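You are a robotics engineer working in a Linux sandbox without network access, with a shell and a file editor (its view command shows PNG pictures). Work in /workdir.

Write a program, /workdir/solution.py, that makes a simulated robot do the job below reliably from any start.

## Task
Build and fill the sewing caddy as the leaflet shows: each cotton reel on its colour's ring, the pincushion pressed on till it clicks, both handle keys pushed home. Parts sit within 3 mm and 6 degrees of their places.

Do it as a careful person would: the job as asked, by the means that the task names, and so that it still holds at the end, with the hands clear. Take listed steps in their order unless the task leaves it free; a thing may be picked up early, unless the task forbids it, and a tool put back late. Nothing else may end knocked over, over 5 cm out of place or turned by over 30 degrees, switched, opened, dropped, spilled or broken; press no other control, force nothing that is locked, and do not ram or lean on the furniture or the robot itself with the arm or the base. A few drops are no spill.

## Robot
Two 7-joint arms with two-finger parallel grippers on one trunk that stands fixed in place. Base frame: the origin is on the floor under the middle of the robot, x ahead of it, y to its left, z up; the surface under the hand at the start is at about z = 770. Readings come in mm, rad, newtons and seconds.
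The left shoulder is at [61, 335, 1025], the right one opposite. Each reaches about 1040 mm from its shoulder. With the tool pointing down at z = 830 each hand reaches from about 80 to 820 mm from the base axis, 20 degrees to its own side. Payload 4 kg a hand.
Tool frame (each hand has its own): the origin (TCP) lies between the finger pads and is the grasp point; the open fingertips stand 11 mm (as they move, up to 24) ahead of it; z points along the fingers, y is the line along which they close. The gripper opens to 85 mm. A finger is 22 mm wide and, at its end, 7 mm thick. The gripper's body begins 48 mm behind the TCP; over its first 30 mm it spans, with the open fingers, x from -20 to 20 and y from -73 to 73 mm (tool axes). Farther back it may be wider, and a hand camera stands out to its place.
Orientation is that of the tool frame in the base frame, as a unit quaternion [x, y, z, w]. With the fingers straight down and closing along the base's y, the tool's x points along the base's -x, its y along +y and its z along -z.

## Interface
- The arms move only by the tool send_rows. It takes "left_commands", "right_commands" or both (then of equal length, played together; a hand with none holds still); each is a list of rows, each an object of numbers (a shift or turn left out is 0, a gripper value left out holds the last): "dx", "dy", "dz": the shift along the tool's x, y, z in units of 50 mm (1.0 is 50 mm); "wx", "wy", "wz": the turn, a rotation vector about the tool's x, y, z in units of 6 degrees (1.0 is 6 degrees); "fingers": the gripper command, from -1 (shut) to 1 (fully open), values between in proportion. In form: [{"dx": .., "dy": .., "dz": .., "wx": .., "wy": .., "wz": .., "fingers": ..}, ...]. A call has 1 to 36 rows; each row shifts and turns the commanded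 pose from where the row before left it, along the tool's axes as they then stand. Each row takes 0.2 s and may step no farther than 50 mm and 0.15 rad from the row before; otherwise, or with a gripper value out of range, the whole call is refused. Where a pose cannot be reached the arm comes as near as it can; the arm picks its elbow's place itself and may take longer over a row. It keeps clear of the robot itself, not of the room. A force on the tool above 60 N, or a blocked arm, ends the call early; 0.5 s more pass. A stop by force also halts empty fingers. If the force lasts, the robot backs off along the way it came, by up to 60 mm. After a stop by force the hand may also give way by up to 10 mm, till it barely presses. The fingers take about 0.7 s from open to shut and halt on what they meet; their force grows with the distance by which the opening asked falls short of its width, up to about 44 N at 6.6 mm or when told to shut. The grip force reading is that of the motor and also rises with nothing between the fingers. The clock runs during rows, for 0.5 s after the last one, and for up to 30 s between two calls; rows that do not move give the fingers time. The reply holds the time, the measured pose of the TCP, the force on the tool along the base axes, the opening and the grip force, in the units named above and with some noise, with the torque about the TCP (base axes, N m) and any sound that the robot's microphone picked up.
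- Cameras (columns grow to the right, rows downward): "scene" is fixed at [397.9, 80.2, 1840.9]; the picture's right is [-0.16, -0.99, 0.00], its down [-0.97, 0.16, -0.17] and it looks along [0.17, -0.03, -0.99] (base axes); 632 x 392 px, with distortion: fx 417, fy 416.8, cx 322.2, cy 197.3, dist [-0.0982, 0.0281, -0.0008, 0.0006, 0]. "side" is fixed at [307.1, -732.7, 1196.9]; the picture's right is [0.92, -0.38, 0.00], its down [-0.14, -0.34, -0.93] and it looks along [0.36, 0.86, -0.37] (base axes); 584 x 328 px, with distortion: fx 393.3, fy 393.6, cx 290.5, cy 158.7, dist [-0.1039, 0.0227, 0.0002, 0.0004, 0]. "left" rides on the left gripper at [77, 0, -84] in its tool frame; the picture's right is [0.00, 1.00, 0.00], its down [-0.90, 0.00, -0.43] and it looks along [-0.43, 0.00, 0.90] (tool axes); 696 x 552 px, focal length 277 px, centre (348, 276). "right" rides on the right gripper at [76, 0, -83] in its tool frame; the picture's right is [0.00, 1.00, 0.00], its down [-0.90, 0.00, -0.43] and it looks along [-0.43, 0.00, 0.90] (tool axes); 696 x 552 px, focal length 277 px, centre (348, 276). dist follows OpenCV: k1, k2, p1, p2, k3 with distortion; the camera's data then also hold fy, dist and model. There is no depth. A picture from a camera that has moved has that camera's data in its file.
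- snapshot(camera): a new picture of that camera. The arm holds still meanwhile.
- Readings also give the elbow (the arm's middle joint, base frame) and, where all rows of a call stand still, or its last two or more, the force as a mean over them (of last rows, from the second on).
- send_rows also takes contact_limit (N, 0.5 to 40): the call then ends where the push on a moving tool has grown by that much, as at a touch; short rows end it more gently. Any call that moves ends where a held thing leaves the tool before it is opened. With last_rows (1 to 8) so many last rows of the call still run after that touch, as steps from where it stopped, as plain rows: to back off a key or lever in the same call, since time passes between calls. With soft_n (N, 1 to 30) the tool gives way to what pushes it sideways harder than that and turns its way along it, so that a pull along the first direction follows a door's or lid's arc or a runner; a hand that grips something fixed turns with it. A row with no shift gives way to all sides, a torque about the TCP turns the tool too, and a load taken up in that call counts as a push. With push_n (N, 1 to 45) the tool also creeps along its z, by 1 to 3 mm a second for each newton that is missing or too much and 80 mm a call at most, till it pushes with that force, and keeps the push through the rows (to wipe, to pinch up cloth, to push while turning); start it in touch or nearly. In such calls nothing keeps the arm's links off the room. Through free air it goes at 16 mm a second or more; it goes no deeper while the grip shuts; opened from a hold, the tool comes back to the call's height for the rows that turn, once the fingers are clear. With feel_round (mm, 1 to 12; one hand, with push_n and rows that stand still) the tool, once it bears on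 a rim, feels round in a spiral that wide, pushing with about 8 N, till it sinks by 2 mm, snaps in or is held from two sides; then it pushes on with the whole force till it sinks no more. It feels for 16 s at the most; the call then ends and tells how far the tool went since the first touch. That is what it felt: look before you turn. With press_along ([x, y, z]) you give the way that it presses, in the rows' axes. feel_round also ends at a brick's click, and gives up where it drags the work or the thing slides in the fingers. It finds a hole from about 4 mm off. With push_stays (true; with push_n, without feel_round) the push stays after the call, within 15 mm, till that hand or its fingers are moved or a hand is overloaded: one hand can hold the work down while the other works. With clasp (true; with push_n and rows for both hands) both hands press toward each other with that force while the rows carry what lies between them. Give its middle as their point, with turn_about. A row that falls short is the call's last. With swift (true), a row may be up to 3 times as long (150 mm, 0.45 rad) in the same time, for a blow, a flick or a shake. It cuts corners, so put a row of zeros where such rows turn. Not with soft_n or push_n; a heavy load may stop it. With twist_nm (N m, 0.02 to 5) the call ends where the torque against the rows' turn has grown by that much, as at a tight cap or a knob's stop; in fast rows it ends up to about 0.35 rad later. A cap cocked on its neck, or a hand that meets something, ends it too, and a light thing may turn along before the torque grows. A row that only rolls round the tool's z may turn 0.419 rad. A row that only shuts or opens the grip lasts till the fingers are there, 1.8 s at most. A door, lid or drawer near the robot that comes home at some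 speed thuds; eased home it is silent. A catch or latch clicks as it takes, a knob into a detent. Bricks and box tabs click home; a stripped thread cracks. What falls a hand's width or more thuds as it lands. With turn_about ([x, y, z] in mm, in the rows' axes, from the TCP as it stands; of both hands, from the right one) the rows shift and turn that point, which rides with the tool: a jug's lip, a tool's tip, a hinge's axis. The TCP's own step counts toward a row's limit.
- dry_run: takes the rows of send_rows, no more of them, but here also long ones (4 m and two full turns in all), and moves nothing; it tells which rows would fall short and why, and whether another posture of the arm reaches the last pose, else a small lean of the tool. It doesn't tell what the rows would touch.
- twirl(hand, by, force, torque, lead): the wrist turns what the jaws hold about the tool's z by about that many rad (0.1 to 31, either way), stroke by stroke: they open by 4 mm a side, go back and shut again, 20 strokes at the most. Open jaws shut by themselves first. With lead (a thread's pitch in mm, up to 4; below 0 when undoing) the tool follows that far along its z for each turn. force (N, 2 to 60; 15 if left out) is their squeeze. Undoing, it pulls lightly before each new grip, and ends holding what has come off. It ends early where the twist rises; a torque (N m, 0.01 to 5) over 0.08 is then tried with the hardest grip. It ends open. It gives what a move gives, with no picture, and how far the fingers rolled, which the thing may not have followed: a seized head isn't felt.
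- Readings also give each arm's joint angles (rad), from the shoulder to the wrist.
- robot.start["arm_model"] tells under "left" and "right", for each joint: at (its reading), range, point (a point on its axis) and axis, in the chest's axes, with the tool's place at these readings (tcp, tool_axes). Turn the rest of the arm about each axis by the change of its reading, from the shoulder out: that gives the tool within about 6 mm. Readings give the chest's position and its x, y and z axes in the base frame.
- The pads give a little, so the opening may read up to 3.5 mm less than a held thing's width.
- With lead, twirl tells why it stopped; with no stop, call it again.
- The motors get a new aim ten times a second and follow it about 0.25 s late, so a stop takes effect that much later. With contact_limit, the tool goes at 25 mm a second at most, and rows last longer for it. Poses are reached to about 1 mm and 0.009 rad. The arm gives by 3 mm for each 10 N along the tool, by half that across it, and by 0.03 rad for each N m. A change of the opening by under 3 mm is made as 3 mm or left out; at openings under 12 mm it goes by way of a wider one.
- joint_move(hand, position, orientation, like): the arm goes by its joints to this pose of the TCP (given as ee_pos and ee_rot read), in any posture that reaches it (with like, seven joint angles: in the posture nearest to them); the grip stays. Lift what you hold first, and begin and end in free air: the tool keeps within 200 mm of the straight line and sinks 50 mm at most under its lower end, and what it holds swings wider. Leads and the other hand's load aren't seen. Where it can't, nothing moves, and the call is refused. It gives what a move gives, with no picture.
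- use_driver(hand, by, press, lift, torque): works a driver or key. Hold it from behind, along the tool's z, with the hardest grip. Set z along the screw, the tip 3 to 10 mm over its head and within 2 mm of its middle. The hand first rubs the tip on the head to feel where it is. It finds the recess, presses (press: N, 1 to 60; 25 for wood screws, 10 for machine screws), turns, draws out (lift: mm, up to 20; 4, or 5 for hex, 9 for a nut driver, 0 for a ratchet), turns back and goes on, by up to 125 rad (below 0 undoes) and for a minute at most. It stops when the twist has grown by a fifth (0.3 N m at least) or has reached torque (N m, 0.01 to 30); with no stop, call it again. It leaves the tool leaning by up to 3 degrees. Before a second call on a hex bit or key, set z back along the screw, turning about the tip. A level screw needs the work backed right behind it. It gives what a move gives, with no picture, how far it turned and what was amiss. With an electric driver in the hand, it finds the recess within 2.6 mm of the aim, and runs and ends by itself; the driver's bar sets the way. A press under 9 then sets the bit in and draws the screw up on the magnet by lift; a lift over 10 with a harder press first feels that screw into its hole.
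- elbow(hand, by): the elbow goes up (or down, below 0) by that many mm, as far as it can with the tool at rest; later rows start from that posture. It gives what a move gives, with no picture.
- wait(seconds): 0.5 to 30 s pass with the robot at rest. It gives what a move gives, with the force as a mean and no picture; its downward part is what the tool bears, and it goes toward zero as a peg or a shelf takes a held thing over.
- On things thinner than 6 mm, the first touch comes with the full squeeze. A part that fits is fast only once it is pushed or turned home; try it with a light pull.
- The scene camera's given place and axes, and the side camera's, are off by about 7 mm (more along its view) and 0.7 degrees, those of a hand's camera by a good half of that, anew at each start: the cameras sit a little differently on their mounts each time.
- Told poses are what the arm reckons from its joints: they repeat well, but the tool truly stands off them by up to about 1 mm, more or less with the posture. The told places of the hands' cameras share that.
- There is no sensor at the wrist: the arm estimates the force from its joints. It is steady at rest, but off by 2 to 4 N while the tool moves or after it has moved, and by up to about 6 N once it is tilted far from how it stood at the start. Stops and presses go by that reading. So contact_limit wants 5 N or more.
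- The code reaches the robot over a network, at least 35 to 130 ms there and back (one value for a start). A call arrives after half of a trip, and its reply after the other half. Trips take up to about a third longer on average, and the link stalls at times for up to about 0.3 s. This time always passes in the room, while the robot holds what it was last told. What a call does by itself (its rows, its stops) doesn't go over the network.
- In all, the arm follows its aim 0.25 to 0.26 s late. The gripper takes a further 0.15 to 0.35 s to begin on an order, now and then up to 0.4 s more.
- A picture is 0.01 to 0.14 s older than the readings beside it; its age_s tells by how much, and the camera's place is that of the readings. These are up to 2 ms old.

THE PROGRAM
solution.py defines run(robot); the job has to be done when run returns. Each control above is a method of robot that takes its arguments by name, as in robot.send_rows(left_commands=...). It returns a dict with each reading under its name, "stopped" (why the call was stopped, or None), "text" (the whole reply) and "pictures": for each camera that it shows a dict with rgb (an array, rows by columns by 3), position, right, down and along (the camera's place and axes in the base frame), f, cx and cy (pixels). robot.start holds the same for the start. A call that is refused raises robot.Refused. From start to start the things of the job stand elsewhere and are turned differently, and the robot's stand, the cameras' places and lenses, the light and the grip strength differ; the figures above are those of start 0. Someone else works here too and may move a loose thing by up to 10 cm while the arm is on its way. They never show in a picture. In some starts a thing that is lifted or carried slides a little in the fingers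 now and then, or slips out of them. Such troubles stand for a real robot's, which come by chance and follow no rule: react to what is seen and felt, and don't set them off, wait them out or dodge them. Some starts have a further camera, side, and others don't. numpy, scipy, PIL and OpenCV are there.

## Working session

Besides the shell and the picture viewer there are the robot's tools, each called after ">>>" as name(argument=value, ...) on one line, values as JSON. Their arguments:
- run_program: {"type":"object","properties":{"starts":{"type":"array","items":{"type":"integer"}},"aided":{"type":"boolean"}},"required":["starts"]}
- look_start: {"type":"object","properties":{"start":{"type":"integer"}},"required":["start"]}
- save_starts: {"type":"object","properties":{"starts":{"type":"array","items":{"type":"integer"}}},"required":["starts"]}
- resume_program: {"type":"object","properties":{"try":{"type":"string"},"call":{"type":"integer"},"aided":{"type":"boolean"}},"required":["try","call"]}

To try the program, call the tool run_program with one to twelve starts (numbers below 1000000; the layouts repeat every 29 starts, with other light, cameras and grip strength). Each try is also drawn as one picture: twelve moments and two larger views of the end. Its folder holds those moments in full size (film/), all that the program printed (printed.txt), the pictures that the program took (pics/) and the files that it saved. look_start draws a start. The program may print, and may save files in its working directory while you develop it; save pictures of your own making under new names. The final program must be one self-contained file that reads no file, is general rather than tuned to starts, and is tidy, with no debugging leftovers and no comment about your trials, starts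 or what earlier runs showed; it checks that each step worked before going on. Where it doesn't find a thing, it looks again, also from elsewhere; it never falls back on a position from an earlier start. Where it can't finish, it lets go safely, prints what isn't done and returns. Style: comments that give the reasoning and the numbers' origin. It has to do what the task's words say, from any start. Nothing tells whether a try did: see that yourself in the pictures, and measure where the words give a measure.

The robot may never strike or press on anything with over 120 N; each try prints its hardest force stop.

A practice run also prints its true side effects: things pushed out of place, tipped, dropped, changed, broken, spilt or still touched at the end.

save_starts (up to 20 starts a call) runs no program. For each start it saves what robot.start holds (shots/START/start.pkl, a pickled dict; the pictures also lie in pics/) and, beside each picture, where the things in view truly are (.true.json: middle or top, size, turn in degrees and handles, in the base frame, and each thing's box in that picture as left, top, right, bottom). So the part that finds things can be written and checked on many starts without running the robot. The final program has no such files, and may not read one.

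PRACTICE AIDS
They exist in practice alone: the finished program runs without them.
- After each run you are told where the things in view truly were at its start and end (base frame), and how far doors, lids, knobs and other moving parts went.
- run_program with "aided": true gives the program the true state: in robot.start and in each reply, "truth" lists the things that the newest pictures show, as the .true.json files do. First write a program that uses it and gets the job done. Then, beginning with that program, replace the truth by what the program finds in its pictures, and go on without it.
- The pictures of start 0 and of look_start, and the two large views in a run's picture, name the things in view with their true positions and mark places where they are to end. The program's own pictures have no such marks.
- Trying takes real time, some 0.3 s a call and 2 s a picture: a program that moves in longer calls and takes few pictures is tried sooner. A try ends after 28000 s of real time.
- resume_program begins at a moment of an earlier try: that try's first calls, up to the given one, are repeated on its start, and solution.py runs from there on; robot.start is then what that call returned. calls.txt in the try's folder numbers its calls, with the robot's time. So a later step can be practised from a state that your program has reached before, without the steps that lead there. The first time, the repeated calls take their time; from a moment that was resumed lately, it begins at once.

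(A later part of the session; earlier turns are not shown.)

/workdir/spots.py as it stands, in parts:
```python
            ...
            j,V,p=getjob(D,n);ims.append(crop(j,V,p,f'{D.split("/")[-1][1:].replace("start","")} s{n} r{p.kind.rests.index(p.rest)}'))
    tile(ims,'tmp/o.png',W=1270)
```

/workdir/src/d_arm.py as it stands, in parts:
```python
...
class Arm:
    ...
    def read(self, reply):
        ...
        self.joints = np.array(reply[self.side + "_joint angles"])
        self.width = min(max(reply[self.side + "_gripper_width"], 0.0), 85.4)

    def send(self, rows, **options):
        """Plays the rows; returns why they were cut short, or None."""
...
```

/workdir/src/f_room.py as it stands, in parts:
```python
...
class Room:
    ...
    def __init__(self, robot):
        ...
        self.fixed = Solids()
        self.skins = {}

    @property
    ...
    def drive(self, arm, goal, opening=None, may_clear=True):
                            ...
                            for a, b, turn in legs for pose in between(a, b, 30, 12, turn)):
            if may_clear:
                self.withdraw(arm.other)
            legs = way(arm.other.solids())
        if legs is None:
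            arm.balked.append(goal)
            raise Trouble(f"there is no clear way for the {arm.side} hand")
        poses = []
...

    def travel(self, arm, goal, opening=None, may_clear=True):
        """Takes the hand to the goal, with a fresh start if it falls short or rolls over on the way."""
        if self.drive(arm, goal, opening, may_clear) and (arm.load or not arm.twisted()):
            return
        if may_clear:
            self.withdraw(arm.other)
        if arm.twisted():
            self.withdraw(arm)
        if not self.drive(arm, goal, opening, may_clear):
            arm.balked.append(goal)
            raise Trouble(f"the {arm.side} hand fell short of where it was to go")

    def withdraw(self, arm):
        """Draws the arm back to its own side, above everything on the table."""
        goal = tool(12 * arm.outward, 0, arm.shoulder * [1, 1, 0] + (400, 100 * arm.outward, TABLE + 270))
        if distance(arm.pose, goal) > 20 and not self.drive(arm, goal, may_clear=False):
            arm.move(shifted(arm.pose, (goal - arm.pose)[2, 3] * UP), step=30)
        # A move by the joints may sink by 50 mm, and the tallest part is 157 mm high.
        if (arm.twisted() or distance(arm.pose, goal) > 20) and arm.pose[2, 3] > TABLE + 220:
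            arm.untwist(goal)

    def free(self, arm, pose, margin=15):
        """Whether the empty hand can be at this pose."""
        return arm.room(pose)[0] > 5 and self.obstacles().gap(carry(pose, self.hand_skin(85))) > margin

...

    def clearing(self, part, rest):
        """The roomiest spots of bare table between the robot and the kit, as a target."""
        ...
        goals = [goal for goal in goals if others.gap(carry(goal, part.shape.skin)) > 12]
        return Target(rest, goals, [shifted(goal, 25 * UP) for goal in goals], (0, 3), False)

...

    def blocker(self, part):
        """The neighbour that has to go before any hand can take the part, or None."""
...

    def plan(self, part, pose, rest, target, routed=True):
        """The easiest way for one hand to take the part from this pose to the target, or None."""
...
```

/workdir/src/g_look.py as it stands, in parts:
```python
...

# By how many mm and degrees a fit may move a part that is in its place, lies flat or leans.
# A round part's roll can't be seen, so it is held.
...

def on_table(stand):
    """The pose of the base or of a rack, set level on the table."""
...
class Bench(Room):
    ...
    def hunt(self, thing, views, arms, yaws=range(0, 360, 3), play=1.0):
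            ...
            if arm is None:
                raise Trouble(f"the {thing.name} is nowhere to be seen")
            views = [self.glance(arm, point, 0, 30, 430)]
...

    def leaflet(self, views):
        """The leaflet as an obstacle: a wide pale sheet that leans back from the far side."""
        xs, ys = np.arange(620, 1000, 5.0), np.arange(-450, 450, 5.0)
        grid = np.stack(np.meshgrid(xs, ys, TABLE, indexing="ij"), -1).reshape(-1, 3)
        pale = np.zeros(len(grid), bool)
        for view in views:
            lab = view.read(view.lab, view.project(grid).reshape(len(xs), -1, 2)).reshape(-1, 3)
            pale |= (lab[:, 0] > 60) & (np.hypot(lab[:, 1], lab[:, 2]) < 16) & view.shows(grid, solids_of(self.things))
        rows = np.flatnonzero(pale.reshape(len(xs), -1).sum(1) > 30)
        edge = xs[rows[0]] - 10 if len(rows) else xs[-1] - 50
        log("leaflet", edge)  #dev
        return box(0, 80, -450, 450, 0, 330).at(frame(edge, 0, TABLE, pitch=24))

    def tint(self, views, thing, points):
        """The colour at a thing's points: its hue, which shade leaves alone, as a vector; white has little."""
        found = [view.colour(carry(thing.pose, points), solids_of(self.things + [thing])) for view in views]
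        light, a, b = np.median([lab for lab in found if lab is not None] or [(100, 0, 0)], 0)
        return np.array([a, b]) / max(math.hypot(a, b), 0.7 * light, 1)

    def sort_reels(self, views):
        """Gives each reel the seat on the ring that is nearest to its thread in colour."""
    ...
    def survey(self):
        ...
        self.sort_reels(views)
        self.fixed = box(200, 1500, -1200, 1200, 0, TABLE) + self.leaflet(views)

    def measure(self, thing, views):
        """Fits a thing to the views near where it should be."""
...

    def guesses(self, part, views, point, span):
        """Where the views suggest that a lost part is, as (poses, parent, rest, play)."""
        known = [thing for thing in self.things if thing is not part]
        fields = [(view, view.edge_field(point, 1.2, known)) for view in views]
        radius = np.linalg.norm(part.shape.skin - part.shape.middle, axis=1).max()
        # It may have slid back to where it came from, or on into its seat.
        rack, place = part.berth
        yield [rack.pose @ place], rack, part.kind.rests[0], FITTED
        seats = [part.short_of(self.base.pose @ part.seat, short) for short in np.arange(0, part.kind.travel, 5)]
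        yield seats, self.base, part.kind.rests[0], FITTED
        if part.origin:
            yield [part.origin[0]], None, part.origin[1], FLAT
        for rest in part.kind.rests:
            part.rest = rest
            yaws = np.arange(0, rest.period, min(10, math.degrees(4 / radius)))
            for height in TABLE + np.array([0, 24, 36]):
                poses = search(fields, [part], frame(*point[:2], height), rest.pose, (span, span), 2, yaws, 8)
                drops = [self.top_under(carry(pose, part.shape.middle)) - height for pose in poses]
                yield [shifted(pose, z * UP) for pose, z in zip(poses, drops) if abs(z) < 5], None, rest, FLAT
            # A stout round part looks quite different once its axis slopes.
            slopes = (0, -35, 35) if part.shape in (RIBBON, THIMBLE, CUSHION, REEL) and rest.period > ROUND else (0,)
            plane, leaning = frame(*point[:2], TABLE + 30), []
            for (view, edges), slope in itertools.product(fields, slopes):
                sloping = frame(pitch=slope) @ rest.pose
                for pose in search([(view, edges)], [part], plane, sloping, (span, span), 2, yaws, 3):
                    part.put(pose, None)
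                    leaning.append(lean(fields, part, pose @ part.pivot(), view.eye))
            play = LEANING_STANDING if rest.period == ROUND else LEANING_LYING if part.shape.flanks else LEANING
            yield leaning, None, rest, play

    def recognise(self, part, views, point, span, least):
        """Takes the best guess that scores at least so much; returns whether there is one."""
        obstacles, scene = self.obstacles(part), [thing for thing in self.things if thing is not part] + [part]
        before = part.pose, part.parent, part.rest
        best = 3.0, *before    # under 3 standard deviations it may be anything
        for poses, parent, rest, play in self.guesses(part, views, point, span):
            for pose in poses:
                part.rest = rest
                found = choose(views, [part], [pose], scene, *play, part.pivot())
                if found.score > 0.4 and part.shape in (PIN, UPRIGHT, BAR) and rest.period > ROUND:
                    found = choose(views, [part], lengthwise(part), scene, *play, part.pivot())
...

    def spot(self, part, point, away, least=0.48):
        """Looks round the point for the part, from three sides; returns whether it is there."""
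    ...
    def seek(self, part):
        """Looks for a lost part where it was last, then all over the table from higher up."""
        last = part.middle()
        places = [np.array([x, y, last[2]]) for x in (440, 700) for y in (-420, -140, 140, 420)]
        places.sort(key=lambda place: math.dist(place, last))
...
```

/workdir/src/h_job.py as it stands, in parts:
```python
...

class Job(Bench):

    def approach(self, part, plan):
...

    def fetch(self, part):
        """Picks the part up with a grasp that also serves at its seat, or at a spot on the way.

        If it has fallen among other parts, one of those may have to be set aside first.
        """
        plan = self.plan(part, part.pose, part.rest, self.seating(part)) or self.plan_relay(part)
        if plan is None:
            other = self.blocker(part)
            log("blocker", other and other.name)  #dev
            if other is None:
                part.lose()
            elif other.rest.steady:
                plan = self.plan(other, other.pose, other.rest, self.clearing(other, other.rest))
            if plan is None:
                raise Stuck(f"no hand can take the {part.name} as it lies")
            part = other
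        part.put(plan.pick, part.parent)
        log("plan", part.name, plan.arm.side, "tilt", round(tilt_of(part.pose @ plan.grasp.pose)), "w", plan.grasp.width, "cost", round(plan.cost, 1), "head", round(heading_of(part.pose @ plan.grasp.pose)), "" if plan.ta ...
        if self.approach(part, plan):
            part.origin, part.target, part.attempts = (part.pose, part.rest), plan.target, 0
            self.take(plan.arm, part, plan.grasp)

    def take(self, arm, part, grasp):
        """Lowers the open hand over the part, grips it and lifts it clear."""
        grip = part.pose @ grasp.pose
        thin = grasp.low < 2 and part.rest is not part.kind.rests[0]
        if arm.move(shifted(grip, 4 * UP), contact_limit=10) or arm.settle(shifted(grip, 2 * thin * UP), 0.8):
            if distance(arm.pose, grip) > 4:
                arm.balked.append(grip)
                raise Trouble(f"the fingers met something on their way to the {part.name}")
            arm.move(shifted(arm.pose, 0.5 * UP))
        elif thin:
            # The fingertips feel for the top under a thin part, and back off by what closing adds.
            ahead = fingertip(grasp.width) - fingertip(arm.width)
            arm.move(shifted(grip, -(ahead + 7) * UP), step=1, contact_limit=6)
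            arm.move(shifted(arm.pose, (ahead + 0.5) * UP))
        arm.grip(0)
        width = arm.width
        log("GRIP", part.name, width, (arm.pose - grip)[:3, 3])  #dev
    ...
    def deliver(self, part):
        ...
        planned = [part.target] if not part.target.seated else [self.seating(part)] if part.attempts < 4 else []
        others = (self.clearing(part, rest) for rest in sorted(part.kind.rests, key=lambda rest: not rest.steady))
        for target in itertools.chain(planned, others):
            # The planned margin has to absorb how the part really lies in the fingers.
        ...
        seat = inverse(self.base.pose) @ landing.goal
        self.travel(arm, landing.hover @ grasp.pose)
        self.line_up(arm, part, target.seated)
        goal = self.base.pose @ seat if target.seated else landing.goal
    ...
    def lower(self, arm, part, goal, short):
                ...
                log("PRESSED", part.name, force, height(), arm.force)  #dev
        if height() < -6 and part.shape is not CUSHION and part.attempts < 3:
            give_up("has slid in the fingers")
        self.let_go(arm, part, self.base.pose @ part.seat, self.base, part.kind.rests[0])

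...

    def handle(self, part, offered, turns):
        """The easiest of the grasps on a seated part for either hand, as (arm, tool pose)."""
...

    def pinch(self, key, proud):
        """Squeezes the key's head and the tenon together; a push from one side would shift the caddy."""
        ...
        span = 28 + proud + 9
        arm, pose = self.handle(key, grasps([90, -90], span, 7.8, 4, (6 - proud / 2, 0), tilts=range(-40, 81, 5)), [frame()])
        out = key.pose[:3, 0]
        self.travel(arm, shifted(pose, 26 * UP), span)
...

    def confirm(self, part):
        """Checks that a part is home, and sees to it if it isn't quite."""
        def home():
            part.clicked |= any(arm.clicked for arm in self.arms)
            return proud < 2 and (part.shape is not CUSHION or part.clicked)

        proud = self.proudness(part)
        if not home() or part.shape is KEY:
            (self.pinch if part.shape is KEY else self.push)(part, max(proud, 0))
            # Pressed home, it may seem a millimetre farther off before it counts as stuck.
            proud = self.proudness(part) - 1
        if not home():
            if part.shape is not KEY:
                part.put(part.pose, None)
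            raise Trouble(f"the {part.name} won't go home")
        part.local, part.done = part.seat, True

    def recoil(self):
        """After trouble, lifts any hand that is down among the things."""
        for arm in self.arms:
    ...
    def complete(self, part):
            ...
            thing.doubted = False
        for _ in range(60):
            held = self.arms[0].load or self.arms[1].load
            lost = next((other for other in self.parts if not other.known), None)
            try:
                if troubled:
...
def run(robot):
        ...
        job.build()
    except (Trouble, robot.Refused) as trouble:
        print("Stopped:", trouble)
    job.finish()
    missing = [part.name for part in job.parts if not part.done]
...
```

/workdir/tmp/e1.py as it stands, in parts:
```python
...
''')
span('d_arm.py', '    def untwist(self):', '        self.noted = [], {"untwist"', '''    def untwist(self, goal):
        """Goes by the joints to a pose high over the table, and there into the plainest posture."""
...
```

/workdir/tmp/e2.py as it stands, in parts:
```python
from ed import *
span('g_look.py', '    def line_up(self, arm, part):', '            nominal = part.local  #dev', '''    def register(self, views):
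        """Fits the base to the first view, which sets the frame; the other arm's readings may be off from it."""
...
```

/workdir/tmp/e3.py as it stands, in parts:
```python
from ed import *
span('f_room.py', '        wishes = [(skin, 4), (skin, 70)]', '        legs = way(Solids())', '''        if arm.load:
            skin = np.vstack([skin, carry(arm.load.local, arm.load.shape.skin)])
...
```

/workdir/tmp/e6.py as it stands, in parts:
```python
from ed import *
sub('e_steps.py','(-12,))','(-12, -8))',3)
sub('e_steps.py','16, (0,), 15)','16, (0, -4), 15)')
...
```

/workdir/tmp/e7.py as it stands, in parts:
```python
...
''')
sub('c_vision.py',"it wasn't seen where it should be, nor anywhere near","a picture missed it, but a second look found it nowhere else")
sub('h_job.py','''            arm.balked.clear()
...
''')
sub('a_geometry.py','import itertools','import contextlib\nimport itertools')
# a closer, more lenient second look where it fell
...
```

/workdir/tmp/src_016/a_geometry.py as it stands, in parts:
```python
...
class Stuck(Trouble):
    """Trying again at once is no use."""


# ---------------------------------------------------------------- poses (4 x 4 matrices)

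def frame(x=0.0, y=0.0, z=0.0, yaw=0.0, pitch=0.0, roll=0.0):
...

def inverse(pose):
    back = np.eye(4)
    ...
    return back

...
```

```bash
cd /workdir; grep -n 'TROUBLE' runs/017_start65/log.txt | head -3; W=200 ./R 17 65 118 140
```

```text
64:TROUBLE the divider slipped out of the left hand call 45
140:TROUBLE there is no clear way for the right hand call 96
142:TROUBLE there is no clear way for the right hand call 96
 . 81 r 1 [ 393.8 -260.2 790.3] err [ 0.3 -0.1 -0.5] 1.08 F [-2.5 0.9 -1. ] w 85.3 0.0 room 81 elb 16 q [ 0.2 0.8 0.1 1.7 -0.2 1.2 -0. ] t 141.9 225 
 . 82 r 1 [ 393.4 -260.1 790.5] F [-0.6 1.4 -1.1] w 72.9 27.5 room 80 elb 17 q [ 0.2 0.8 0.1 1.7 -0.2 1.2 -0. ] t 143.8 227 
GRIP divider 72.9 [0.29 0.13 0.76]
 . 83 r 5 [ 393.1 -260. 815. ] err [-0.3 0.1 -0.5] 0.11 F [-1.6 1. -2.1] w 72.9 27.6 room 75 elb 16 q [ 0.2 0.8 0.1 1.7 -0.1 1.2 -0. ] t 145.4 230 
 . 84 r 26 [710.4 131.1 853.9] err [-0.6 1.1 1.5] 0.44 F [-1. 0.7 0.7] w 72.9 27.4 room 7 elb 62 q [ 1.1 1.4 0.8 0.5 0.2 1.2 -1.6] t 151.5 240 
 . 85 l 36 [ 595.7 25.8 1019.3] err [-13.7 17.3 31.2] 0.18 F [ 2.1 0.4 -2.3] w 42.9 0.2 room 48 elb 23 q [ 0.9 0.8 -0.1 1.1 1. 1.5 1.2] t 160.0 256 
 . 86 l 2 [608. 8.6 986.7] F [ 2. 0.2 -0.6] w 42.9 0.0 room 49 elb 22 q [ 0.9 0.9 -0.1 1.1 1. 1.5 1.1] t 161.0 258 
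 view 25 right
 view 26 left
line_up divider base (677.65 106.34 807.26 | 152.20 -0.01 0.06) [0.83/273, 0.86/655] held (-0.27 -1.04 -0.35 | -1.17 -0.25 -0.07) [0.85/82, 0.80/72]
 . 89 r 1 c8 [711. 130.3 847. ] err [-0.9 0.5 0.7] 0.46 F [-0.5 1.3 0.7] w 72.9 27.5 room 6 elb 59 q [ 1.1 1.4 0.8 0.5 0.2 1.2 -1.6] t 163.2 266 
 . 90 r 1 c8 [712.4 129.6 841.6] err [ 0.5 -0.2 -0.7] 0.25 F [-0.3 2. 1.1] w 72.9 28.0 room 5 elb 56 q [ 1.1 1.5 0.8 0.4 0.2 1.2 -1.6] t 164.0 267 
 . 91 r 1 c8 [711.8 129.6 842.9] err [-0.1 -0.2 0.6] 0.24 F [0.4 1.1 0.4] w 72.9 27.4 room 7 elb 60 q [ 1.1 1.4 0.8 0.5 0.2 1.2 -1.6] t 164.8 268 
 . 92 r 9 c6 [711.8 129.8 824.6] err [-0.1 -0. 0.3] 0.32 F [-0.6 2. 2.4] w 72.9 27.9 room 3 elb 54 q [ 1.1 1.5 0.8 0.4 0.2 1.2 -1.6] t 167.2 272 
DOWN divider 1 [-0.23 -0.14 4.31] short 5
 . 93 r 1 [712.8 129.7 823.5] F [-0.8 2.4 1.2] w 79.9 0.1 room 2 elb 52 q [ 1.1 1.5 0.8 0.4 0.2 1.2 -1.6] t 168.4 274 
 . 94 r 4 [712.1 129.3 853.4] err [-0.7 -0.4 0.9] 0.16 F [-0.6 0.8 0.4] w 79.9 0.0 room 5 elb 56 q [ 1.1 1.4 0.8 0.4 0.2 1.2 -1.6] t 169.9 275 
 view 27 left
 view 28 right
CHECK divider [0.76/24, 0.81/62] (0.25 -0.28 -0.61 | 0.01 0.01 -0.08)
===== divider
plan divider left tilt 10 w 5 cost 1.3 head 0 
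TROUBLE there is no clear way for the right hand call 96
```

```bash
cd /workdir; cp -r src tmp/src_017; cd tmp; cat > e20.py <<'E'
from ed import *
span('a_geometry.py','def inverse(pose):','def carry(','''def inverse(pose):
    return np.linalg.inv(pose)


''')
sub('a_geometry.py','''    """Trying again at once is no use."""
''','''    """Trying again at once is no use."""


class Blocked(Trouble):
    """A hand has no clear way; it hasn't moved."""
''')
sub('d_arm.py','''        self.width = min(max(reply[self.side + "_gripper_width"], 0.0), 85.4)
''','''        self.width = min(max(reply[self.side + "_gripper_width"], 0.0), 85.4)
        self.clock = reply["time_s"]
''')
sub('f_room.py','''            if may_clear:
                self.withdraw(arm.other)
            legs = way(arm.other.solids())
        if legs is None:
            arm.balked.append(goal)
            raise Trouble(f"there is no clear way for the {arm.side} hand")''','''            if may_clear:
                self.make_way(arm)
            legs = way(arm.other.solids())
        if legs is None:
            raise Blocked(f"there is no clear way for the {arm.side} hand")''')
span('f_room.py','    def travel(self','    def withdraw(self','''    def travel(self, arm, goal, opening=None, may_clear=True):
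        """Takes the hand to the goal, with a fresh start if it falls short or rolls over on the way."""
        try:
            if self.drive(arm, goal, opening, may_clear) and (arm.load or not arm.twisted()):
                return
            if may_clear:
                self.make_way(arm)
            if arm.twisted():
                self.withdraw(arm)
            if not self.drive(arm, goal, opening, may_clear):
                raise Blocked(f"the {arm.side} hand fell short of where it was to go")
        except Blocked:
            arm.balked.append(goal)
            raise

    def make_way(self, arm):
        """Withdraws the other arm; if this one hems it in, this one goes first."""
        try:
            self.withdraw(arm.other)
        except Blocked:
            self.withdraw(arm)
            self.withdraw(arm.other)

''')
sub('a_geometry.py','''    """A hand has no clear way; it hasn't moved."""''','''    """A hand can't get to where it is to go."""''')
E
python3 e20.py; cd ..; grep -n 'self.drive\|self.withdraw' src/*.py; W=200 ./L 17 50 'SPOT|TROUBLE|DROPP' | sed -n 1,30p
```

```text
src/f_room.py:156:            if self.drive(arm, goal, opening, may_clear) and (arm.load or not arm.twisted()):
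src/f_room.py:161:                self.withdraw(arm)
src/f_room.py:162:            if not self.drive(arm, goal, opening, may_clear):
src/f_room.py:171:            self.withdraw(arm.other)
src/f_room.py:173:            self.withdraw(arm)
src/f_room.py:174:            self.withdraw(arm.other)
src/f_room.py:179:        if distance(arm.pose, goal) > 20 and not self.drive(arm, goal, may_clear=False):
src/h_job.py:330:                self.withdraw(arm)
162:DROPPING thimble 10
166:TROUBLE the thimble slipped out of the right hand call 114
177:SPOT thimble 3.0 0.10/125 (629.80 -116.89 879.54 | 20.41 0.14 -0.18) 0 None
184:SPOT thimble 5.1 0.56/61 (820.52 -193.75 781.44 | 0.00 0.00 0.00) 2 None
393:DROPPING pin 1
397:TROUBLE the pin slipped out of the right hand call 266
407:SPOT pin 3.0 0.02/160 (707.48 -357.67 912.73 | 1.49 0.13 -0.01) 0 None
415:SPOT pin 3.0 0.02/160 (707.48 -357.67 912.73 | 1.49 0.13 -0.01) 0 None
425:SPOT pin 3.0 0.06/132 (707.48 -357.67 912.73 | 1.49 0.13 -0.01) 0 None
442:SPOT pin 3.0 0.06/132 (707.48 -357.67 912.73 | 1.49 0.13 -0.01) 0 None
453:SPOT pin 3.0 0.02/230 (707.48 -357.67 912.73 | 1.49 0.13 -0.01) 0 None
470:SPOT pin 8.8 0.57/192 (872.23 -281.74 787.88 | 89.86 0.71 0.09) 1 None
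472:TROUBLE no hand can take the pin as it lies call 289
497:SPOT pin 10.5 0.59/212 (872.20 -347.24 789.71 | 90.64 -2.38 0.02) 1 None
536:TROUBLE no hand can take the pin as it lies call 321
561:SPOT pin 8.7 0.54/212 (870.17 -345.02 797.01 | 91.65 -7.12 -0.05) 1 None
563:TROUBLE no hand can take the pin as it lies call 330
745:DROPPING upright 9
749:TROUBLE the upright slipped out of the left hand call 449
762:SPOT upright 25.5 0.73/590 (573.35 248.24 821.79 | -96.07 -6.17 -1.29) 1 None
814:DROPPING upright 9
818:TROUBLE the upright slipped out of the left hand call 497
833:SPOT upright 18.5 0.61/522 (707.60 259.56 872.06 | 13.82 0.02 0.07) 0 None
879:DROPPING handle bar 0
883:TROUBLE the handle bar slipped out of the left hand call 536
903:SPOT handle bar 29.9 0.76/660 (673.16 206.65 811.55 | -2.00 0.03 0.14) 0 None
951:DROPPING key 1
955:TROUBLE the key slipped out of the right hand call 579
970:SPOT key 14.7 0.65/285 (567.96 267.06 803.91 | -2.39 4.71 0.94) 0 None
```

```bash
cd /workdir/tmp; cat > e21.py <<'E'
from ed import *
span('c_vision.py','def lean(fields',None,'''def likeliest(fields, thing, moves):
    """The thing's pose after that one of the moves with which the edge fields agree best."""
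    turns, scores = moves[:, :3, :3].transpose(0, 2, 1), np.zeros(len(moves))
    for view, edges in fields:
        points, ways = view.visible_edges(thing, thing.solids())
        if len(points):
            scores += view.agreement(edges, points @ turns + moves[:, None, :3, 3], ways @ turns).sum(1)
    return moves[np.argmax(scores)] @ thing.pose


def leanings(thing, middle, eye):
    """The moves after which a thing looks from the eye as it does now, but needn't lie flat.

    Middle is a level frame in the thing's middle.  The ends of its x axis slide along their
    lines of sight.
    """
    half = np.ptp(carry(inverse(middle), thing.skin())[:, 0]) / 2
    rises = np.arange(-33, 46, 3.0)[:, None]
    near, far = (end + rises * (eye - end) / (eye - end)[2] for end in carry(middle, [(-half, 0, 0), (half, 0, 0)]))
    near, far = np.repeat(near, len(rises), 0), np.tile(far, (len(rises), 1))
    along = unit(far - near)
    across = unit(np.cross(UP, along))
    moves = np.tile(np.eye(4), (len(along), 1, 1))
    moves[:, :3] = np.stack([along, across, np.cross(along, across), (near + far) / 2], -1)
    return moves @ inverse(middle)


def slantings(foot):
    """The moves that tip a standing thing about its foot, by up to 45 degrees, and sink it a little."""
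    slants = np.radians(np.arange(-32, 32.1, 2))
    return np.array([foot @ twist([0, 0, -sunk, x, y, 0]) @ inverse(foot)
                     for x in slants for y in slants for sunk in (1, 6)])


''')
sub('b_kit.py','''RING, THREAD = circle(16.4, 0)[:, :3], np.vstack([circle(13.8, z)[:, :3] for z in (15, 28)])
''','''RING, THREAD = band((16.4, 0)), band((13.8, 15), (13.8, 28))
''')
sub('b_kit.py','''# Only its rounded ends tell''','''# Where to read the colour of its cloth and of its wooden foot.
CLOTH, FOOT = band((18.1, 31), (13, 38.1), (10.1, 40)), band((21.5, 12), (14, -0.1))
# Only its rounded ends tell''')
sub('b_kit.py','''@dataclass(eq=False)
class Shape:''','''def band(*circles):
    """Points on circles that are given as (radius, z)."""
    return np.vstack([circle(*ring)[:, :3] for ring in circles])


@dataclass(eq=False)
class Shape:''')
span('g_look.py','    def tint(self','    def sort_reels(','''    def colour(self, views, thing, points):
        """The Lab colour at a thing's points, or None if no view shows them."""
        found = [view.colour(carry(thing.pose, points), solids_of(self.things + [thing])) for view in views]
        found = [lab for lab in found if lab is not None]
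        return tuple(np.median(found, 0)) if found else None

    def tint(self, views, thing, points):
        """A colour's hue, which shade leaves alone, as a vector; white has little."""
        light, a, b = self.colour(views, thing, points) or (100, 0, 0)
        return np.array([a, b]) / max(math.hypot(a, b), 0.7 * light, 1)

''')
span('g_look.py','    def guesses(self','    def spot(self','''    def guesses(self, part, views, point, span):
        """Where the views suggest that a lost part is, as (poses, parent, rest, play)."""
        known = [thing for thing in self.things if thing is not part]
        fields = [(view, view.edge_field(point, 1.2, known)) for view in views]
        radius = np.linalg.norm(part.shape.skin - part.shape.middle, axis=1).max()
        # It may have slid back to where it came from, or on into its seat.
        (rack, place), upright = part.berth, part.kind.rests[0]
        yield [rack.pose @ place], rack, upright, FITTED
        seats = [part.short_of(self.base.pose @ part.seat, short) for short in np.arange(0, part.kind.travel, 5)]
        yield seats, self.base, upright, FITTED
        if part.origin:
            yield [part.origin[0]], None, part.origin[1], FLAT
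        # One that goes into a hole may have caught at a slant in the mouth of either.
        for stand, hole in ((rack, place), (self.base, part.seat)) if place[2, 3] < 0 else ():
            part.put(stand.pose @ shifted(hole, -hole[2, 3] * UP), None)
            yield [likeliest(fields, part, slantings(part.pose))], None, upright, leaning_play(part, upright)
        for rest in part.kind.rests:
            part.rest = rest
            yaws = np.arange(0, rest.period, min(10, math.degrees(4 / radius)))
            for height in TABLE + np.array([0, 24, 36]):
                poses = search(fields, [part], frame(*point[:2], height), rest.pose, (span, span), 2, yaws, 8)
                drops = [self.top_under(carry(pose, part.shape.middle)) - height for pose in poses]
                yield [shifted(pose, z * UP) for pose, z in zip(poses, drops) if abs(z) < 5], None, rest, FLAT
            # A stout round part looks quite different once its axis slopes; a long one may lie on others.
            stout = part.shape in (RIBBON, THIMBLE, CUSHION, REEL) and rest.period > ROUND
            starts = [(30, 0)] + [(30, -35), (30, 35)] * stout + [(85, 0)] * (part.shape in (UPRIGHT, BAR))
            leaning = []
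            for (view, edges), (height, slope) in itertools.product(fields, starts):
                plane, sloping = frame(*point[:2], TABLE + height), frame(pitch=slope) @ rest.pose
                for pose in search([(view, edges)], [part], plane, sloping, (span, span), 2, yaws, 3):
                    part.put(pose, None)
                    leaning.append(likeliest(fields, part, leanings(part, pose @ part.pivot(), view.eye)))
            yield leaning, None, rest, leaning_play(part, rest)

    def recognise(self, part, views, point, span, least):
        """Takes the best guess that scores at least so much; returns whether there is one."""
        scene = [thing for thing in self.things if thing is not part] + [part]
        before = part.pose, part.parent, part.rest
        best = 3.0, *before    # under 3 standard deviations it may be anything
        for poses, parent, rest, play in self.guesses(part, views, point, span):
            for pose in poses:
                part.rest = rest
                found = choose(views, [part], [pose], scene, *play, part.pivot())
                if found.score > 0.4 and part.shape in (PIN, UPRIGHT, BAR) and parent is None:
                    found = choose(views, [part], lengthwise(part), scene, *play, part.pivot())
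                # The less a guess assumes, the less evidence it needs.
                worth = found.evidence + 0.7 * (rest is before[2]) - 0.7 * (play not in (FITTED, FLAT))
                worth -= 1.5 * sum(math.dist(part.middle(), phantom) < 6 for phantom in part.phantoms)
                log("   spot", part.name, found, "%.1f" % worth, "gap %.1f" % self.obstacles(part).gap(part.skin()), self.at_rest(part), self.is_scenery(part, found), self.right_colour(part, views), part.kind.rests.index(rest), "lean" * (play not in (FITTED, FLAT)), parent and parent.name, show(part.pose @ part.pivot())) if found.score > 0.42 and worth > best[0] - 1 else 0  #dev
                if found.score > least and worth > best[0] and self.right_colour(part, views):
                    if parent or self.at_rest(part) and not self.is_scenery(part, found):
                        best = worth, part.pose, parent, rest
        worth, pose, parent, part.rest = best
        part.put(pose, parent)
        log("SPOT", part.name, "%.1f" % worth, match(views, [part], scene), show(part.pose @ part.pivot()), part.kind.rests.index(part.rest), parent and parent.name)  #dev
        keep_state(self, views, part)  #dev
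        return worth > 3

    def at_rest(self, part):
        """Whether a loose part can be as it is: touching something, inside nothing, leaning under 55 degrees."""
        obstacles, skin = self.obstacles(part), part.skin()
        # The solids have no holes, and a standing part's foot may be in one.
        sunk = 10 if part.rest is part.kind.rests[0] and part.berth[1][2, 3] < 0 else 3
        return (-sunk < obstacles.gap(skin) < 3 and obstacles.gap((skin + part.middle()) / 2) > -1
                and (part.pose @ part.pivot())[2, 2] > 0.57)

    def is_scenery(self, part, found):
        """Whether the first pictures show the same edges, although none of the kit was there."""
        views, things = self.at_first
        if solids_of(things).gap(part.skin()) < 10:
            return False
        first = match(views, [part], things + [part])
        log("      first", first, found)  #dev
        return first.count > 30 and first.score > 0.6 * found.score

    def right_colour(self, part, views):
        if part.shape is CUSHION:
            # Its outline is much the same either way up.  In Lab's a its red cloth has over 23, wood under 17.
            cloth, foot = self.colour(views, part, CLOTH), self.colour(views, part, FOOT)
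            return not (cloth and cloth[1] < 19 or foot and foot[1] > 24)
        return part.tint is None or math.dist(self.tint(views, part, THREAD), part.tint) < 0.55

''')
span('g_look.py','# By how many mm and degrees','def on_table(','''# By how many mm and degrees a fit may move a part that is in its place, or that lies flat.
FITTED, FLAT = (1, 1), ((3, 3, 0.4), (0.1, 0.1, 4))


def leaning_play(part, rest):
    """The same for a part that leans.  A round part's roll can't be seen, so it is held."""
    return 2, (6, 6, 0.05) if rest.period == ROUND else (0.05, 4, 4) if part.shape.flanks else 5


''')
E
python3 e21.py; cd ..; grep -n 'LEANING\|same_colour\|[^_]lean(' src/*.py *.py | grep -v '^solution' | head
```

```text
(no output)
```

```bash
cd /workdir; cat >> dev.py <<'E'
def firstviews(D):
    L=open(D+'/log.txt').read().split('\n');k=next(i for i,l in enumerate(L) if l.startswith('leaflet'))
    c=max(i for i,l in enumerate(L[:k]) if l.startswith('calibrate'))
    ns=[0,1]+[int(l.split()[1]) for l in L[c:k] if l.startswith('   view')]
    f=sorted(glob.glob(D+'/s*.pkl'))[0];j=_getjob(D,int(f[-7:-4]))[0];V=[getview(D,n) for n in ns]
    for v in V: v.local=v.tool@j.arms[v.side=='right'].mount
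    return j,V
_getjob=getjob
def getjob(D,n):
    j,V,p=_getjob(D,n);j0,V0=firstviews(D);j.at_first=V0,[Thing(t.name,t.shape,t.pose) for t in j0.things]
    return j,V,p
E
cat > tmp/l1.py <<'E'
import sys; sys.path.insert(0,'/workdir')
from dev import *
ims=[];seen=set()
for D in sorted(glob.glob('/workdir/runs/01[4-7]_*')):
    s=int(D.split('start')[-1])
    if s%29 in seen or not glob.glob(D+'/s*.pkl'): continue
    seen.add(s%29)
    j,views=firstviews(D)
    xs, ys = np.arange(620, 1000, 5.0), np.arange(-550, 550, 5.0)
    grid = np.stack(np.meshgrid(xs, ys, TABLE, indexing="ij"), -1).reshape(-1, 3)
    pale = np.zeros(len(grid), bool)
    for view in views:
        lab = view.read(view.lab, view.project(grid).reshape(len(xs), -1, 2)).reshape(-1, 3)
        pale |= (lab[:, 0] > 60) & (np.hypot(lab[:, 1], lab[:, 2]) < 16) & view.shows(grid, solids_of(j.things))
    P=pale.reshape(len(xs),-1);rows=np.flatnonzero(P.sum(1)>30)
    im=cv2.cvtColor((P[::-1,::-1]*255).astype(np.uint8),cv2.COLOR_GRAY2BGR)
    cv2.putText(im,str(s),(2,70),0,.4,(0,255,255),1);im[-1]=128;im[:,-1]=128;ims.append(im)
    if len(rows):
        y=ys[np.nonzero(P[rows[0]:rows[0]+4])[1]];print(s,xs[rows[0]],y.min(),y.max(),y.max()-y.min(),end=' | ')
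tile(ims,'tmp/o.png',W=1340)
E
python3 tmp/l1.py
```

```text
1 825.0 -310.0 135.0 445.0 | 2 935.0 -390.0 40.0 430.0 | 33 845.0 -340.0 85.0 425.0 | 34 840.0 -250.0 195.0 445.0 | 41 835.0 -445.0 -5.0 440.0 | 42 825.0 -400.0 40.0 440.0 | 43 880.0 -450.0 -20.0 430.0 | 44 830.0 -315.0 135.0 450.0 | 45 830.0 -345.0 95.0 440.0 | 46 820.0 -345.0 90.0 435.0 | 47 825.0 -400.0 30.0 430.0 | 48 825.0 -350.0 80.0 430.0 | 49 830.0 -350.0 85.0 435.0 | 50 875.0 -400.0 30.0 430.0 | 51 880.0 -450.0 -20.0 430.0 | 52 830.0 -345.0 90.0 435.0 | 53 825.0 -340.0 90.0 430.0 | 54 825.0 -345.0 80.0 425.0 | 55 875.0 -305.0 140.0 445.0 | 56 860.0 -320.0 75.0 395.0 | 57 860.0 -340.0 90.0 430.0 | 61 825.0 -340.0 90.0 430.0 | 64 870.0 -345.0 85.0 430.0 | 65 860.0 -255.0 195.0 450.0 | 66 825.0 -350.0 85.0 435.0 | 67 840.0 -345.0 90.0 435.0 | 
```

View /workdir/tmp/o.png

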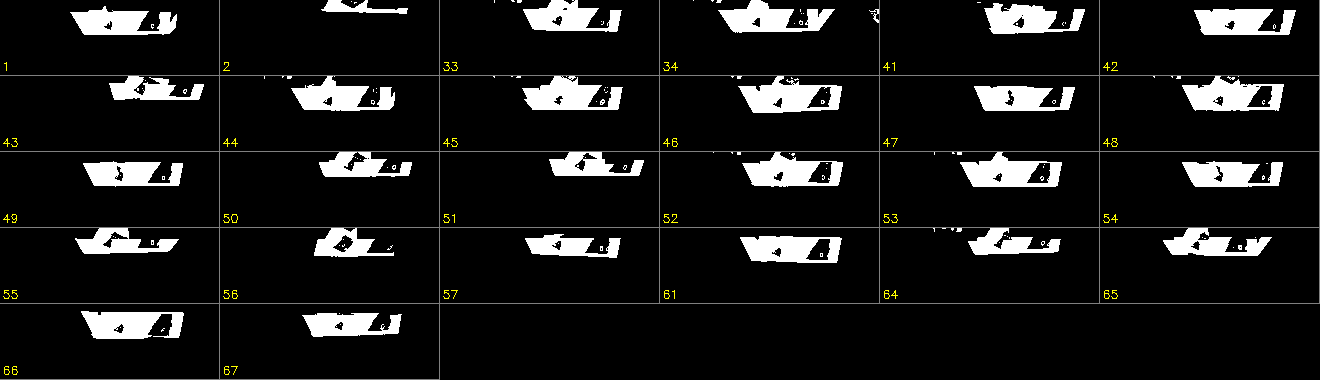

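```bash
cd /workdir/tmp; cat > e22.py <<'E'
from ed import *
span('g_look.py','    def leaflet(self','    def colour(self','''    def leaflet(self, views):
        """The leaflet as an obstacle: a wide pale sheet that leans back from the far side."""
        xs, ys = np.arange(620, 1000, 5.0), np.arange(-550, 550, 5.0)
        grid = np.stack(np.meshgrid(xs, ys, TABLE, indexing="ij"), -1)
        pale = np.zeros(grid.shape[:2], bool)
        for view in views:
            light, a, b = np.moveaxis(view.read(view.lab, view.project(grid)), -1, 0)
            shown = view.shows(grid.reshape(-1, 3), solids_of(self.things)).reshape(pale.shape)
            pale |= (light > 60) & (np.hypot(a, b) < 16) & shown
        rows = np.flatnonzero(pale.sum(1) > 30)
        if not len(rows):
            return Solids()
        foot = ys[pale[rows[0]:rows[0] + 4].any(0)]
        log("leaflet", xs[rows[0]] - 10, foot[0], foot[-1])  #dev
        # Its ends may be hidden or in shade, so it gets 60 mm more on either side.
        return box(0, 80, foot[0] - 60, foot[-1] + 60, 0, 330).at(frame(xs[rows[0]] - 10, 0, TABLE, pitch=24))

''')
sub('g_look.py','''        self.fixed = box(200, 1500, -1200, 1200, 0, TABLE) + self.leaflet(views)
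''','''        self.fixed = box(200, 1500, -1200, 1200, 0, TABLE) + self.leaflet(views)
        self.at_first = views, [Thing(thing.name, thing.shape, thing.pose) for thing in self.things]
''')
sub('f_room.py','''        self.skins = {}
''','''        self.at_first = [], []    # the first views, and the things as they stood then
        self.skins = {}
''')
E
python3 e22.py; cd ..; cat > t17.py <<'E'
# re-run recognise on all SPOT events, compare with the logged result
import dev,sys
from spots import *
ev=[e for e in events() if not(e[4]<=3 and '017_start50' not in e[0] and '017_start62' not in e[0] and '017_start61' not in e[0])]
k=int(sys.argv[1])
for D,n,i,name,worth,l in ev[k::2]:
    try: j,V,p=getjob(D,n)
    except Exception as e: print(D,n,e);continue
    j0,V0=firstviews(D);j0.arms=j.arms;j.fixed=box(200,1500,-1200,1200,0,TABLE)+j0.leaflet(V0)
    out=[];dev.log=lambda *a:out.append(a)
    # the point looked at: where the views' axes meet the plane
    v=V[1];ray=v.pose[:3,:3]@unit(np.array([0,-.35,1]));c=v.eye+ray*(790-v.eye[2])/ray[2]
    old=p.middle();p.known=False;t=time.time()
    ok=any(j.recognise(p,V,c,s,.48) for s in (120,240))
    s=[a for a in out if a[0]=='SPOT'][-1];f=[str(a[1]) for a in out if 'first' in a[0]]
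    same=ok==(worth>3) and (not ok or math.dist(old,p.middle())<6)
    print('same' if same else 'DIFF',D[-11:],n,name,worth,'->',s[2],'first',f[-1:],'' if same else (l[5:],s[3:]),'%.0fs'%(time.time()-t),flush=True);dev.log=lambda *a:None
E
(python3 t17.py 0 > tmp/t17a.txt 2>&1 & python3 t17.py 1 > tmp/t17b.txt 2>&1; wait); cat tmp/t17[ab].txt | grep -c same; cat tmp/t17[ab].txt | grep -v ^same | cut -c1-260
```

```text
Still running in the background as job /tmp/bash_jobs.1000/568be03249dc (pid 8547).
```

```bash
cd /workdir; cat tmp/t17[ab].txt | grep -c same; cat tmp/t17[ab].txt | grep -v ^same | cut -c1-260; cat tmp/t17[ab].txt | grep ^same | awk '{print $4,$(NF)}' | sort | uniq -c | sort -k2,2 -k3n | awk '{printf "%s:%s ",$2,$3}'
```

```text
39
DIFF 015_start34 149 pincushion 6.7 -> 3.0 first ['0.19/192'] ('pincushion 6.7 0.48/214 (188.51 -480.15 790.17 | -86.86 -2.45 0.17) 1 None', (0.37/242, '(188.47 -479.40 790.14 | -86.86 -2.45 0.17)', 1, None)) 102s
DIFF 015_start34 126 pincushion 4.3 -> 3.0 first [] ('pincushion 4.3 0.53/74 (188.13 479.63 791.21 | 86.37 -2.14 0.00) 1 None', (0.39/83, '(188.08 478.88 791.18 | 86.37 -2.14 0.00)', 1, None)) 100s
divider:5s divider:6s handle:18s key:18s pin:12s pin:13s pin:15s pin:16s pincushion:38s reel:26s reel:27s reel:28s reel:29s reel:30s reel:100s ribbon:26s ribbon:27s ribbon:28s ribbon:29s thimble:18s thimble:19s upright:39s upright:45s upright:48s 
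```

```bash
cd /workdir/tmp; cat > e23.py <<'E'
from ed import *
# --- fetch with drag
span('h_job.py','    def fetch(self','    def take(self','''    def fetch(self, part):
        """Picks the part up with a grasp that also serves at its seat, or at a spot on the way.

        If it has fallen among other things, it may have to be drawn out, or one of those set aside.
        """
        plan = self.plan(part, part.pose, part.rest, self.seating(part)) or self.plan_relay(part)
        if plan is None:
            other = self.blocker(part)
            log("blocker", other and other.name)  #dev
            if other and other.rest.steady:
                plan = self.plan(other, other.pose, other.rest, self.clearing(other, other.rest))
            if plan is None:
                return self.drag(part)
            part = other
        part.put(plan.pick, part.parent)
        log("plan", part.name, plan.arm.side, "tilt", round(tilt_of(part.pose @ plan.grasp.pose)), "w", plan.grasp.width, "cost", round(plan.cost, 1), "head", round(heading_of(part.pose @ plan.grasp.pose)), "" if plan.target.seated else "RELAY")  #dev
        if self.approach(part, plan):
            part.origin, part.target, part.attempts = (part.pose, part.rest), plan.target, 0
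            self.take(plan.arm, part, plan.grasp)

    def drag(self, part):
        """Draws a loose part out of a corner, with the shut fingertips on its top."""
        shift = self.way_out(part)
        log("DRAG", part.name, shift)  #dev
        if shift is None:
            part.phantoms.append(part.middle())
            part.lose()
            raise Stuck(f"no hand can take the {part.name} as it lies")
        top = frame(*part.middle()[:2], part.skin()[:, 2].max())
        arm, pose = self.handle(part, [top @ frame(yaw=yaw) for yaw in range(0, 360, 15)],
                                grasps([0], 0, 0, 0, tilts=range(-10, 21, 5)), shift)
        self.travel(arm, shifted(pose, 15 * UP), 0)
        part.lose()
        if arm.move(shifted(pose, -8 * UP), step=1, contact_limit=6):
            arm.move(shifted(arm.pose, 1.3 * shift), step=3, contact_limit=12)
        arm.move(shifted(arm.pose, 25 * UP))

''')
sub('h_job.py','''        others = (self.clearing(part, rest) for rest in sorted(part.kind.rests, key=lambda rest: not rest.steady))
''','''        rests = sorted(part.kind.rests, key=lambda rest: not rest.steady)
        others = (self.clearing(part, rest, shorts) for shorts in ((0, 3), (8, 15)) for rest in rests)
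''')
sub('h_job.py','''        self.travel(arm, landing.hover @ grasp.pose)
''','''        # Where the arm can, it stops 15 mm higher still, in case the part has slid down in the fingers.
        hover = landing.hover @ grasp.pose
        self.travel(arm, shifted(hover, 15 * UP) if arm.room(shifted(hover, 15 * UP))[0] > 12 else hover)
''')
sub('h_job.py','''        if height() < -6 and part.shape is not CUSHION and part.attempts < 3:
            give_up("has slid in the fingers")
''','''        if part.shape is not CUSHION and part.attempts < 3 and not -6 < height() < short + travel / 2:
            give_up("has caught on the way down" if height() > 0 else "has slid in the fingers")
''')
span('h_job.py','    def handle(self','    def pinch(self','''    def handle(self, part, poses, offered, stroke=(0, 0, 0)):
        """The easiest of the grasps, in any of the poses, for either hand, as (arm, tool pose).

        The hand needs room there and at the end of the stroke.
        """
        best, obstacles = None, self.obstacles(part)
        obstacles += obstacles.at(inverse(frame(*stroke)))
        for grasp, arm in itertools.product(offered, self.arms):
            tools = np.array(poses) @ grasp.pose
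            found = self.stance(arm, tools, frame(z=30) @ tools, grasp.width, obstacles, 0.5)
            cost = found and found[0] + awkwardness(tools[0]) + distance(arm.pose, tools[0]) / 200
            if found and (best is None or cost < best[0]):
                best = cost, arm, tools[found[1]]
        if best is None:
            raise Trouble(f"no hand can get at the {part.name}")
        return best[1:]

    def push(self, part, proud):
        """Presses on the top of a part that isn't quite down, or hasn't clicked."""
        # A post stands out of a reel or the ribbon spool: the fingertips go on either side of it.
        opening = 14 if part.shape in (REEL, RIBBON) else 0
        offered = grasps([0, 90], opening, part.shape.skin[:, 2].max() + proud, 0, tilts=range(-15, 31, 5))
        arm, pose = self.handle(part, self.seating(part).goals, offered)
        self.travel(arm, shifted(pose, 15 * UP), opening)
        arm.move(shifted(pose, -(proud + 3) * UP), step=2, contact_limit=7)
        for force in (22, 30, 38) if part.shape is CUSHION else (14,):
            if not arm.clicked:
                arm.press(-UP, force, rows=6)
                log("PUSHED", part.name, force, (arm.pose - pose)[2, 3] + proud, arm.force)  #dev
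        arm.move(shifted(pose, 20 * UP))

''')
sub('h_job.py','''        arm, pose = self.handle(key, grasps([90, -90], span, 7.8, 4, (6 - proud / 2, 0), tilts=range(-40, 81, 5)), [frame()])
''','''        offered = grasps([90, -90], span, 7.8, 4, (6 - proud / 2, 0), tilts=range(-40, 81, 5))
        arm, pose = self.handle(key, [self.base.pose @ key.seat], offered)
''')
span('h_job.py','    def confirm(self','    def recoil(self','''    def confirm(self, part):
        """Checks that a part is home, and sees to it if it isn't quite."""
        def clicked():
            part.clicked |= part.shape is CUSHION and any(arm.clicked for arm in self.arms)
            return part.clicked

        proud = 0 if clicked() else self.proudness(part)
        if (proud >= 2 or part.shape in (KEY, CUSHION)) and not clicked():
            (self.pinch if part.shape is KEY else self.push)(part, max(proud, 0))
            # Pressed home, it may seem a millimetre farther off before it counts as stuck.
            proud = 0 if clicked() else self.proudness(part) - 1
        if proud >= 2:
            # It is taken out again, but not a cushion that may have caught: that would lift the base.
            if part.shape is not KEY and (part.shape is not CUSHION or proud > 5):
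                part.put(part.pose, None)
            raise Trouble(f"the {part.name} won't go home")
        part.local, part.done = part.seat, True

''')
sub('h_job.py','''        for _ in range(60):
            held =''','''        for _ in range(60):
            if self.arms[0].clock > PATIENCE:
                raise Trouble(f"there is no end to the trouble with the {part.name}")
            held =''')
sub('h_job.py','''class Job(Bench):
''','''PATIENCE = 3000    # seconds: three times as long as the job takes without trouble


class Job(Bench):
''')
sub('h_job.py','''    except (Trouble, robot.Refused) as trouble:
        print("Stopped:", trouble)
''','''    except Exception as trouble:    # whatever it is, the hands still have to let go and draw back
        print("Stopped:", trouble)
        log(traceback.format_exc())  #dev
''')
sub('z_dev.py','DROP = {}\n','DROP = {}\nPATIENCE = 2400\n')
# --- room
sub('f_room.py','def clearing(self, part, rest):','def clearing(self, part, rest, shorts=(0, 3)):')
sub('f_room.py','for goal in goals], (0, 3), False)','for goal in goals], shorts, False)')
span('f_room.py','    def blocker(self','    def plan(self','''    def in_reach(self, part, pose, obstacles):
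        """Whether any hand could take the part if it lay so."""
        picks = np.array([pose @ turn for turn in part.rest.alike])
        return any(self.footing(arm, grasp, picks, obstacles) for grasp in part.rest.grasps for arm in self.arms)

    def blocker(self, part):
        """The neighbour that has to go before any hand can take the part, or None."""
        near = [other for other in self.parts if other.known and other is not part and other.parent is not self.base]
        near.sort(key=lambda other: other.solids().gap(part.skin(), 200))
        for count in range(min(5, len(near) + 1)):
            if self.in_reach(part, part.pose, self.obstacles(part, *near[:count])):
                return near[count - 1] if count else None
        return None

    def way_out(self, part):
        """The level shift after which the part has most room and a hand can take it, or None."""
        obstacles, skin = self.obstacles(part), part.skin()
        # Only what stands beside it counts, not what it lies on.
        skin = skin[skin[:, 2] > skin[:, 2].min() + 5] if np.ptp(skin[:, 2]) > 8 else skin + 6 * UP
        least = min(obstacles.gap(skin), 1) - 0.7
        for far in (8, 16, 24, 36):
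            shifts = [shift for shift in band((8, 0)) * far / 8
                      if all(obstacles.gap(skin + share * shift) > least for share in (0.25, 0.5, 0.75, 1))]
            for shift in sorted(shifts, key=lambda shift: -obstacles.gap(skin + shift))[:6]:
                if self.in_reach(part, shifted(part.pose, shift), obstacles):
                    return shift
        return None

''')
# --- seek from the true last place
sub('g_look.py','''        last = part.middle()
        places =''','''        # A place where it only seemed to be says nothing about where it is.
        if not any(math.dist(part.middle(), phantom) < 1 for phantom in part.phantoms) or part.last is None:
            part.last = part.middle()
        last = part.last
        places =''')
sub('e_steps.py','''        self.phantoms = []    # poses in which it seemed to be, but the fingers didn't find it
''','''        self.last = None      # where it was when it was lost
        self.phantoms = []    # places where it seemed to be, but no hand could take it
''')
sub('g_look.py','''                raise Trouble(f"the {thing.name} is nowhere to be seen")''','''                raise Stuck(f"the {thing.name} is nowhere to be seen")''')
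E
python3 e23.py; cd ..; ./build.sh; cat tmp/t17[ab].txt | grep -c same; cat tmp/t17[ab].txt | grep -v ^same | cut -c1-260
```

```text
2228 solution.py
40
DIFF 015_start34 149 pincushion 6.7 -> 3.0 first ['0.19/192'] ('pincushion 6.7 0.48/214 (188.51 -480.15 790.17 | -86.86 -2.45 0.17) 1 None', (0.37/242, '(188.47 -479.40 790.14 | -86.86 -2.45 0.17)', 1, None)) 102s
DIFF 015_start34 126 pincushion 4.3 -> 3.0 first [] ('pincushion 4.3 0.53/74 (188.13 479.63 791.21 | 86.37 -2.14 0.00) 1 None', (0.39/83, '(188.08 478.88 791.18 | 86.37 -2.14 0.00)', 1, None)) 100s
```

```bash
cd /workdir/tmp; cat > e24.py <<'E'
from ed import *
sub('f_room.py','''        obstacles, skin = self.obstacles(part), part.skin()
        # Only what''','''        obstacles, skin = self.obstacles(part), part.skin()
        # A tall part would tip over rather than slide.
        if part.parent or np.ptp(skin[:, 2]) > 55 or self.in_reach(part, part.pose, obstacles):
            return None
        # Only what''')
E
python3 e24.py; cd ..; grep -n 'no hand can take' runs/01[3-7]_*/log.txt | awk -F: '{print $1,$2,$3}' | cut -c6-100 | head -40
```

```text
013_start44/log.txt 460 TROUBLE no hand can take the pin as it lies call 284
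015_start1/log.txt 959 TROUBLE no hand can take the reel as it lies call 605
015_start1/log.txt 1011 TROUBLE no hand can take the reel as it lies call 634
015_start1/log.txt 1033 TROUBLE no hand can take the reel as it lies call 642
015_start34/log.txt 1268 TROUBLE no hand can take the reel as it lies call 740
015_start34/log.txt 1679 TROUBLE no hand can take the key as it lies call 967
015_start34/log.txt 1774 TROUBLE no hand can take the key as it lies call 1028
015_start34/log.txt 1800 TROUBLE no hand can take the key as it lies call 1036
015_start41/log.txt 1056 TROUBLE no hand can take the pin as it lies call 625
015_start42/log.txt 1154 TROUBLE no hand can take the pin as it lies call 804
015_start42/log.txt 1506 TROUBLE no hand can take the reel as it lies call 1050
015_start43/log.txt 712 TROUBLE no hand can take the reel as it lies call 458
015_start43/log.txt 886 TROUBLE no hand can take the reel as it lies call 573
015_start43/log.txt 901 TROUBLE no hand can take the reel as it lies call 582
015_start43/log.txt 1010 TROUBLE no hand can take the handle bar as it lies call 648
015_start43/log.txt 1034 TROUBLE no hand can take the handle bar as it lies call 656
015_start43/log.txt 1059 TROUBLE no hand can take the handle bar as it lies call 664
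017_start50/log.txt 472 TROUBLE no hand can take the pin as it lies call 289
017_start50/log.txt 536 TROUBLE no hand can take the pin as it lies call 321
017_start50/log.txt 563 TROUBLE no hand can take the pin as it lies call 330
017_start56/log.txt 421 TROUBLE no hand can take the pin as it lies call 256
017_start56/log.txt 638 TROUBLE no hand can take the pin as it lies call 375
017_start57/log.txt 9529 TROUBLE no hand can take the upright as it lies call 5785
017_start62/log.txt 786 TROUBLE no hand can take the upright as it lies call 499
017_start62/log.txt 980 TROUBLE no hand can take the upright as it lies call 585
017_start65/log.txt 521 TROUBLE no hand can take the pin as it lies call 285
017_start67/log.txt 249 TROUBLE no hand can take the thimble as it lies call 161
017_start67/log.txt 267 TROUBLE no hand can take the thimble as it lies call 169
017_start67/log.txt 283 TROUBLE no hand can take the thimble as it lies call 177
```

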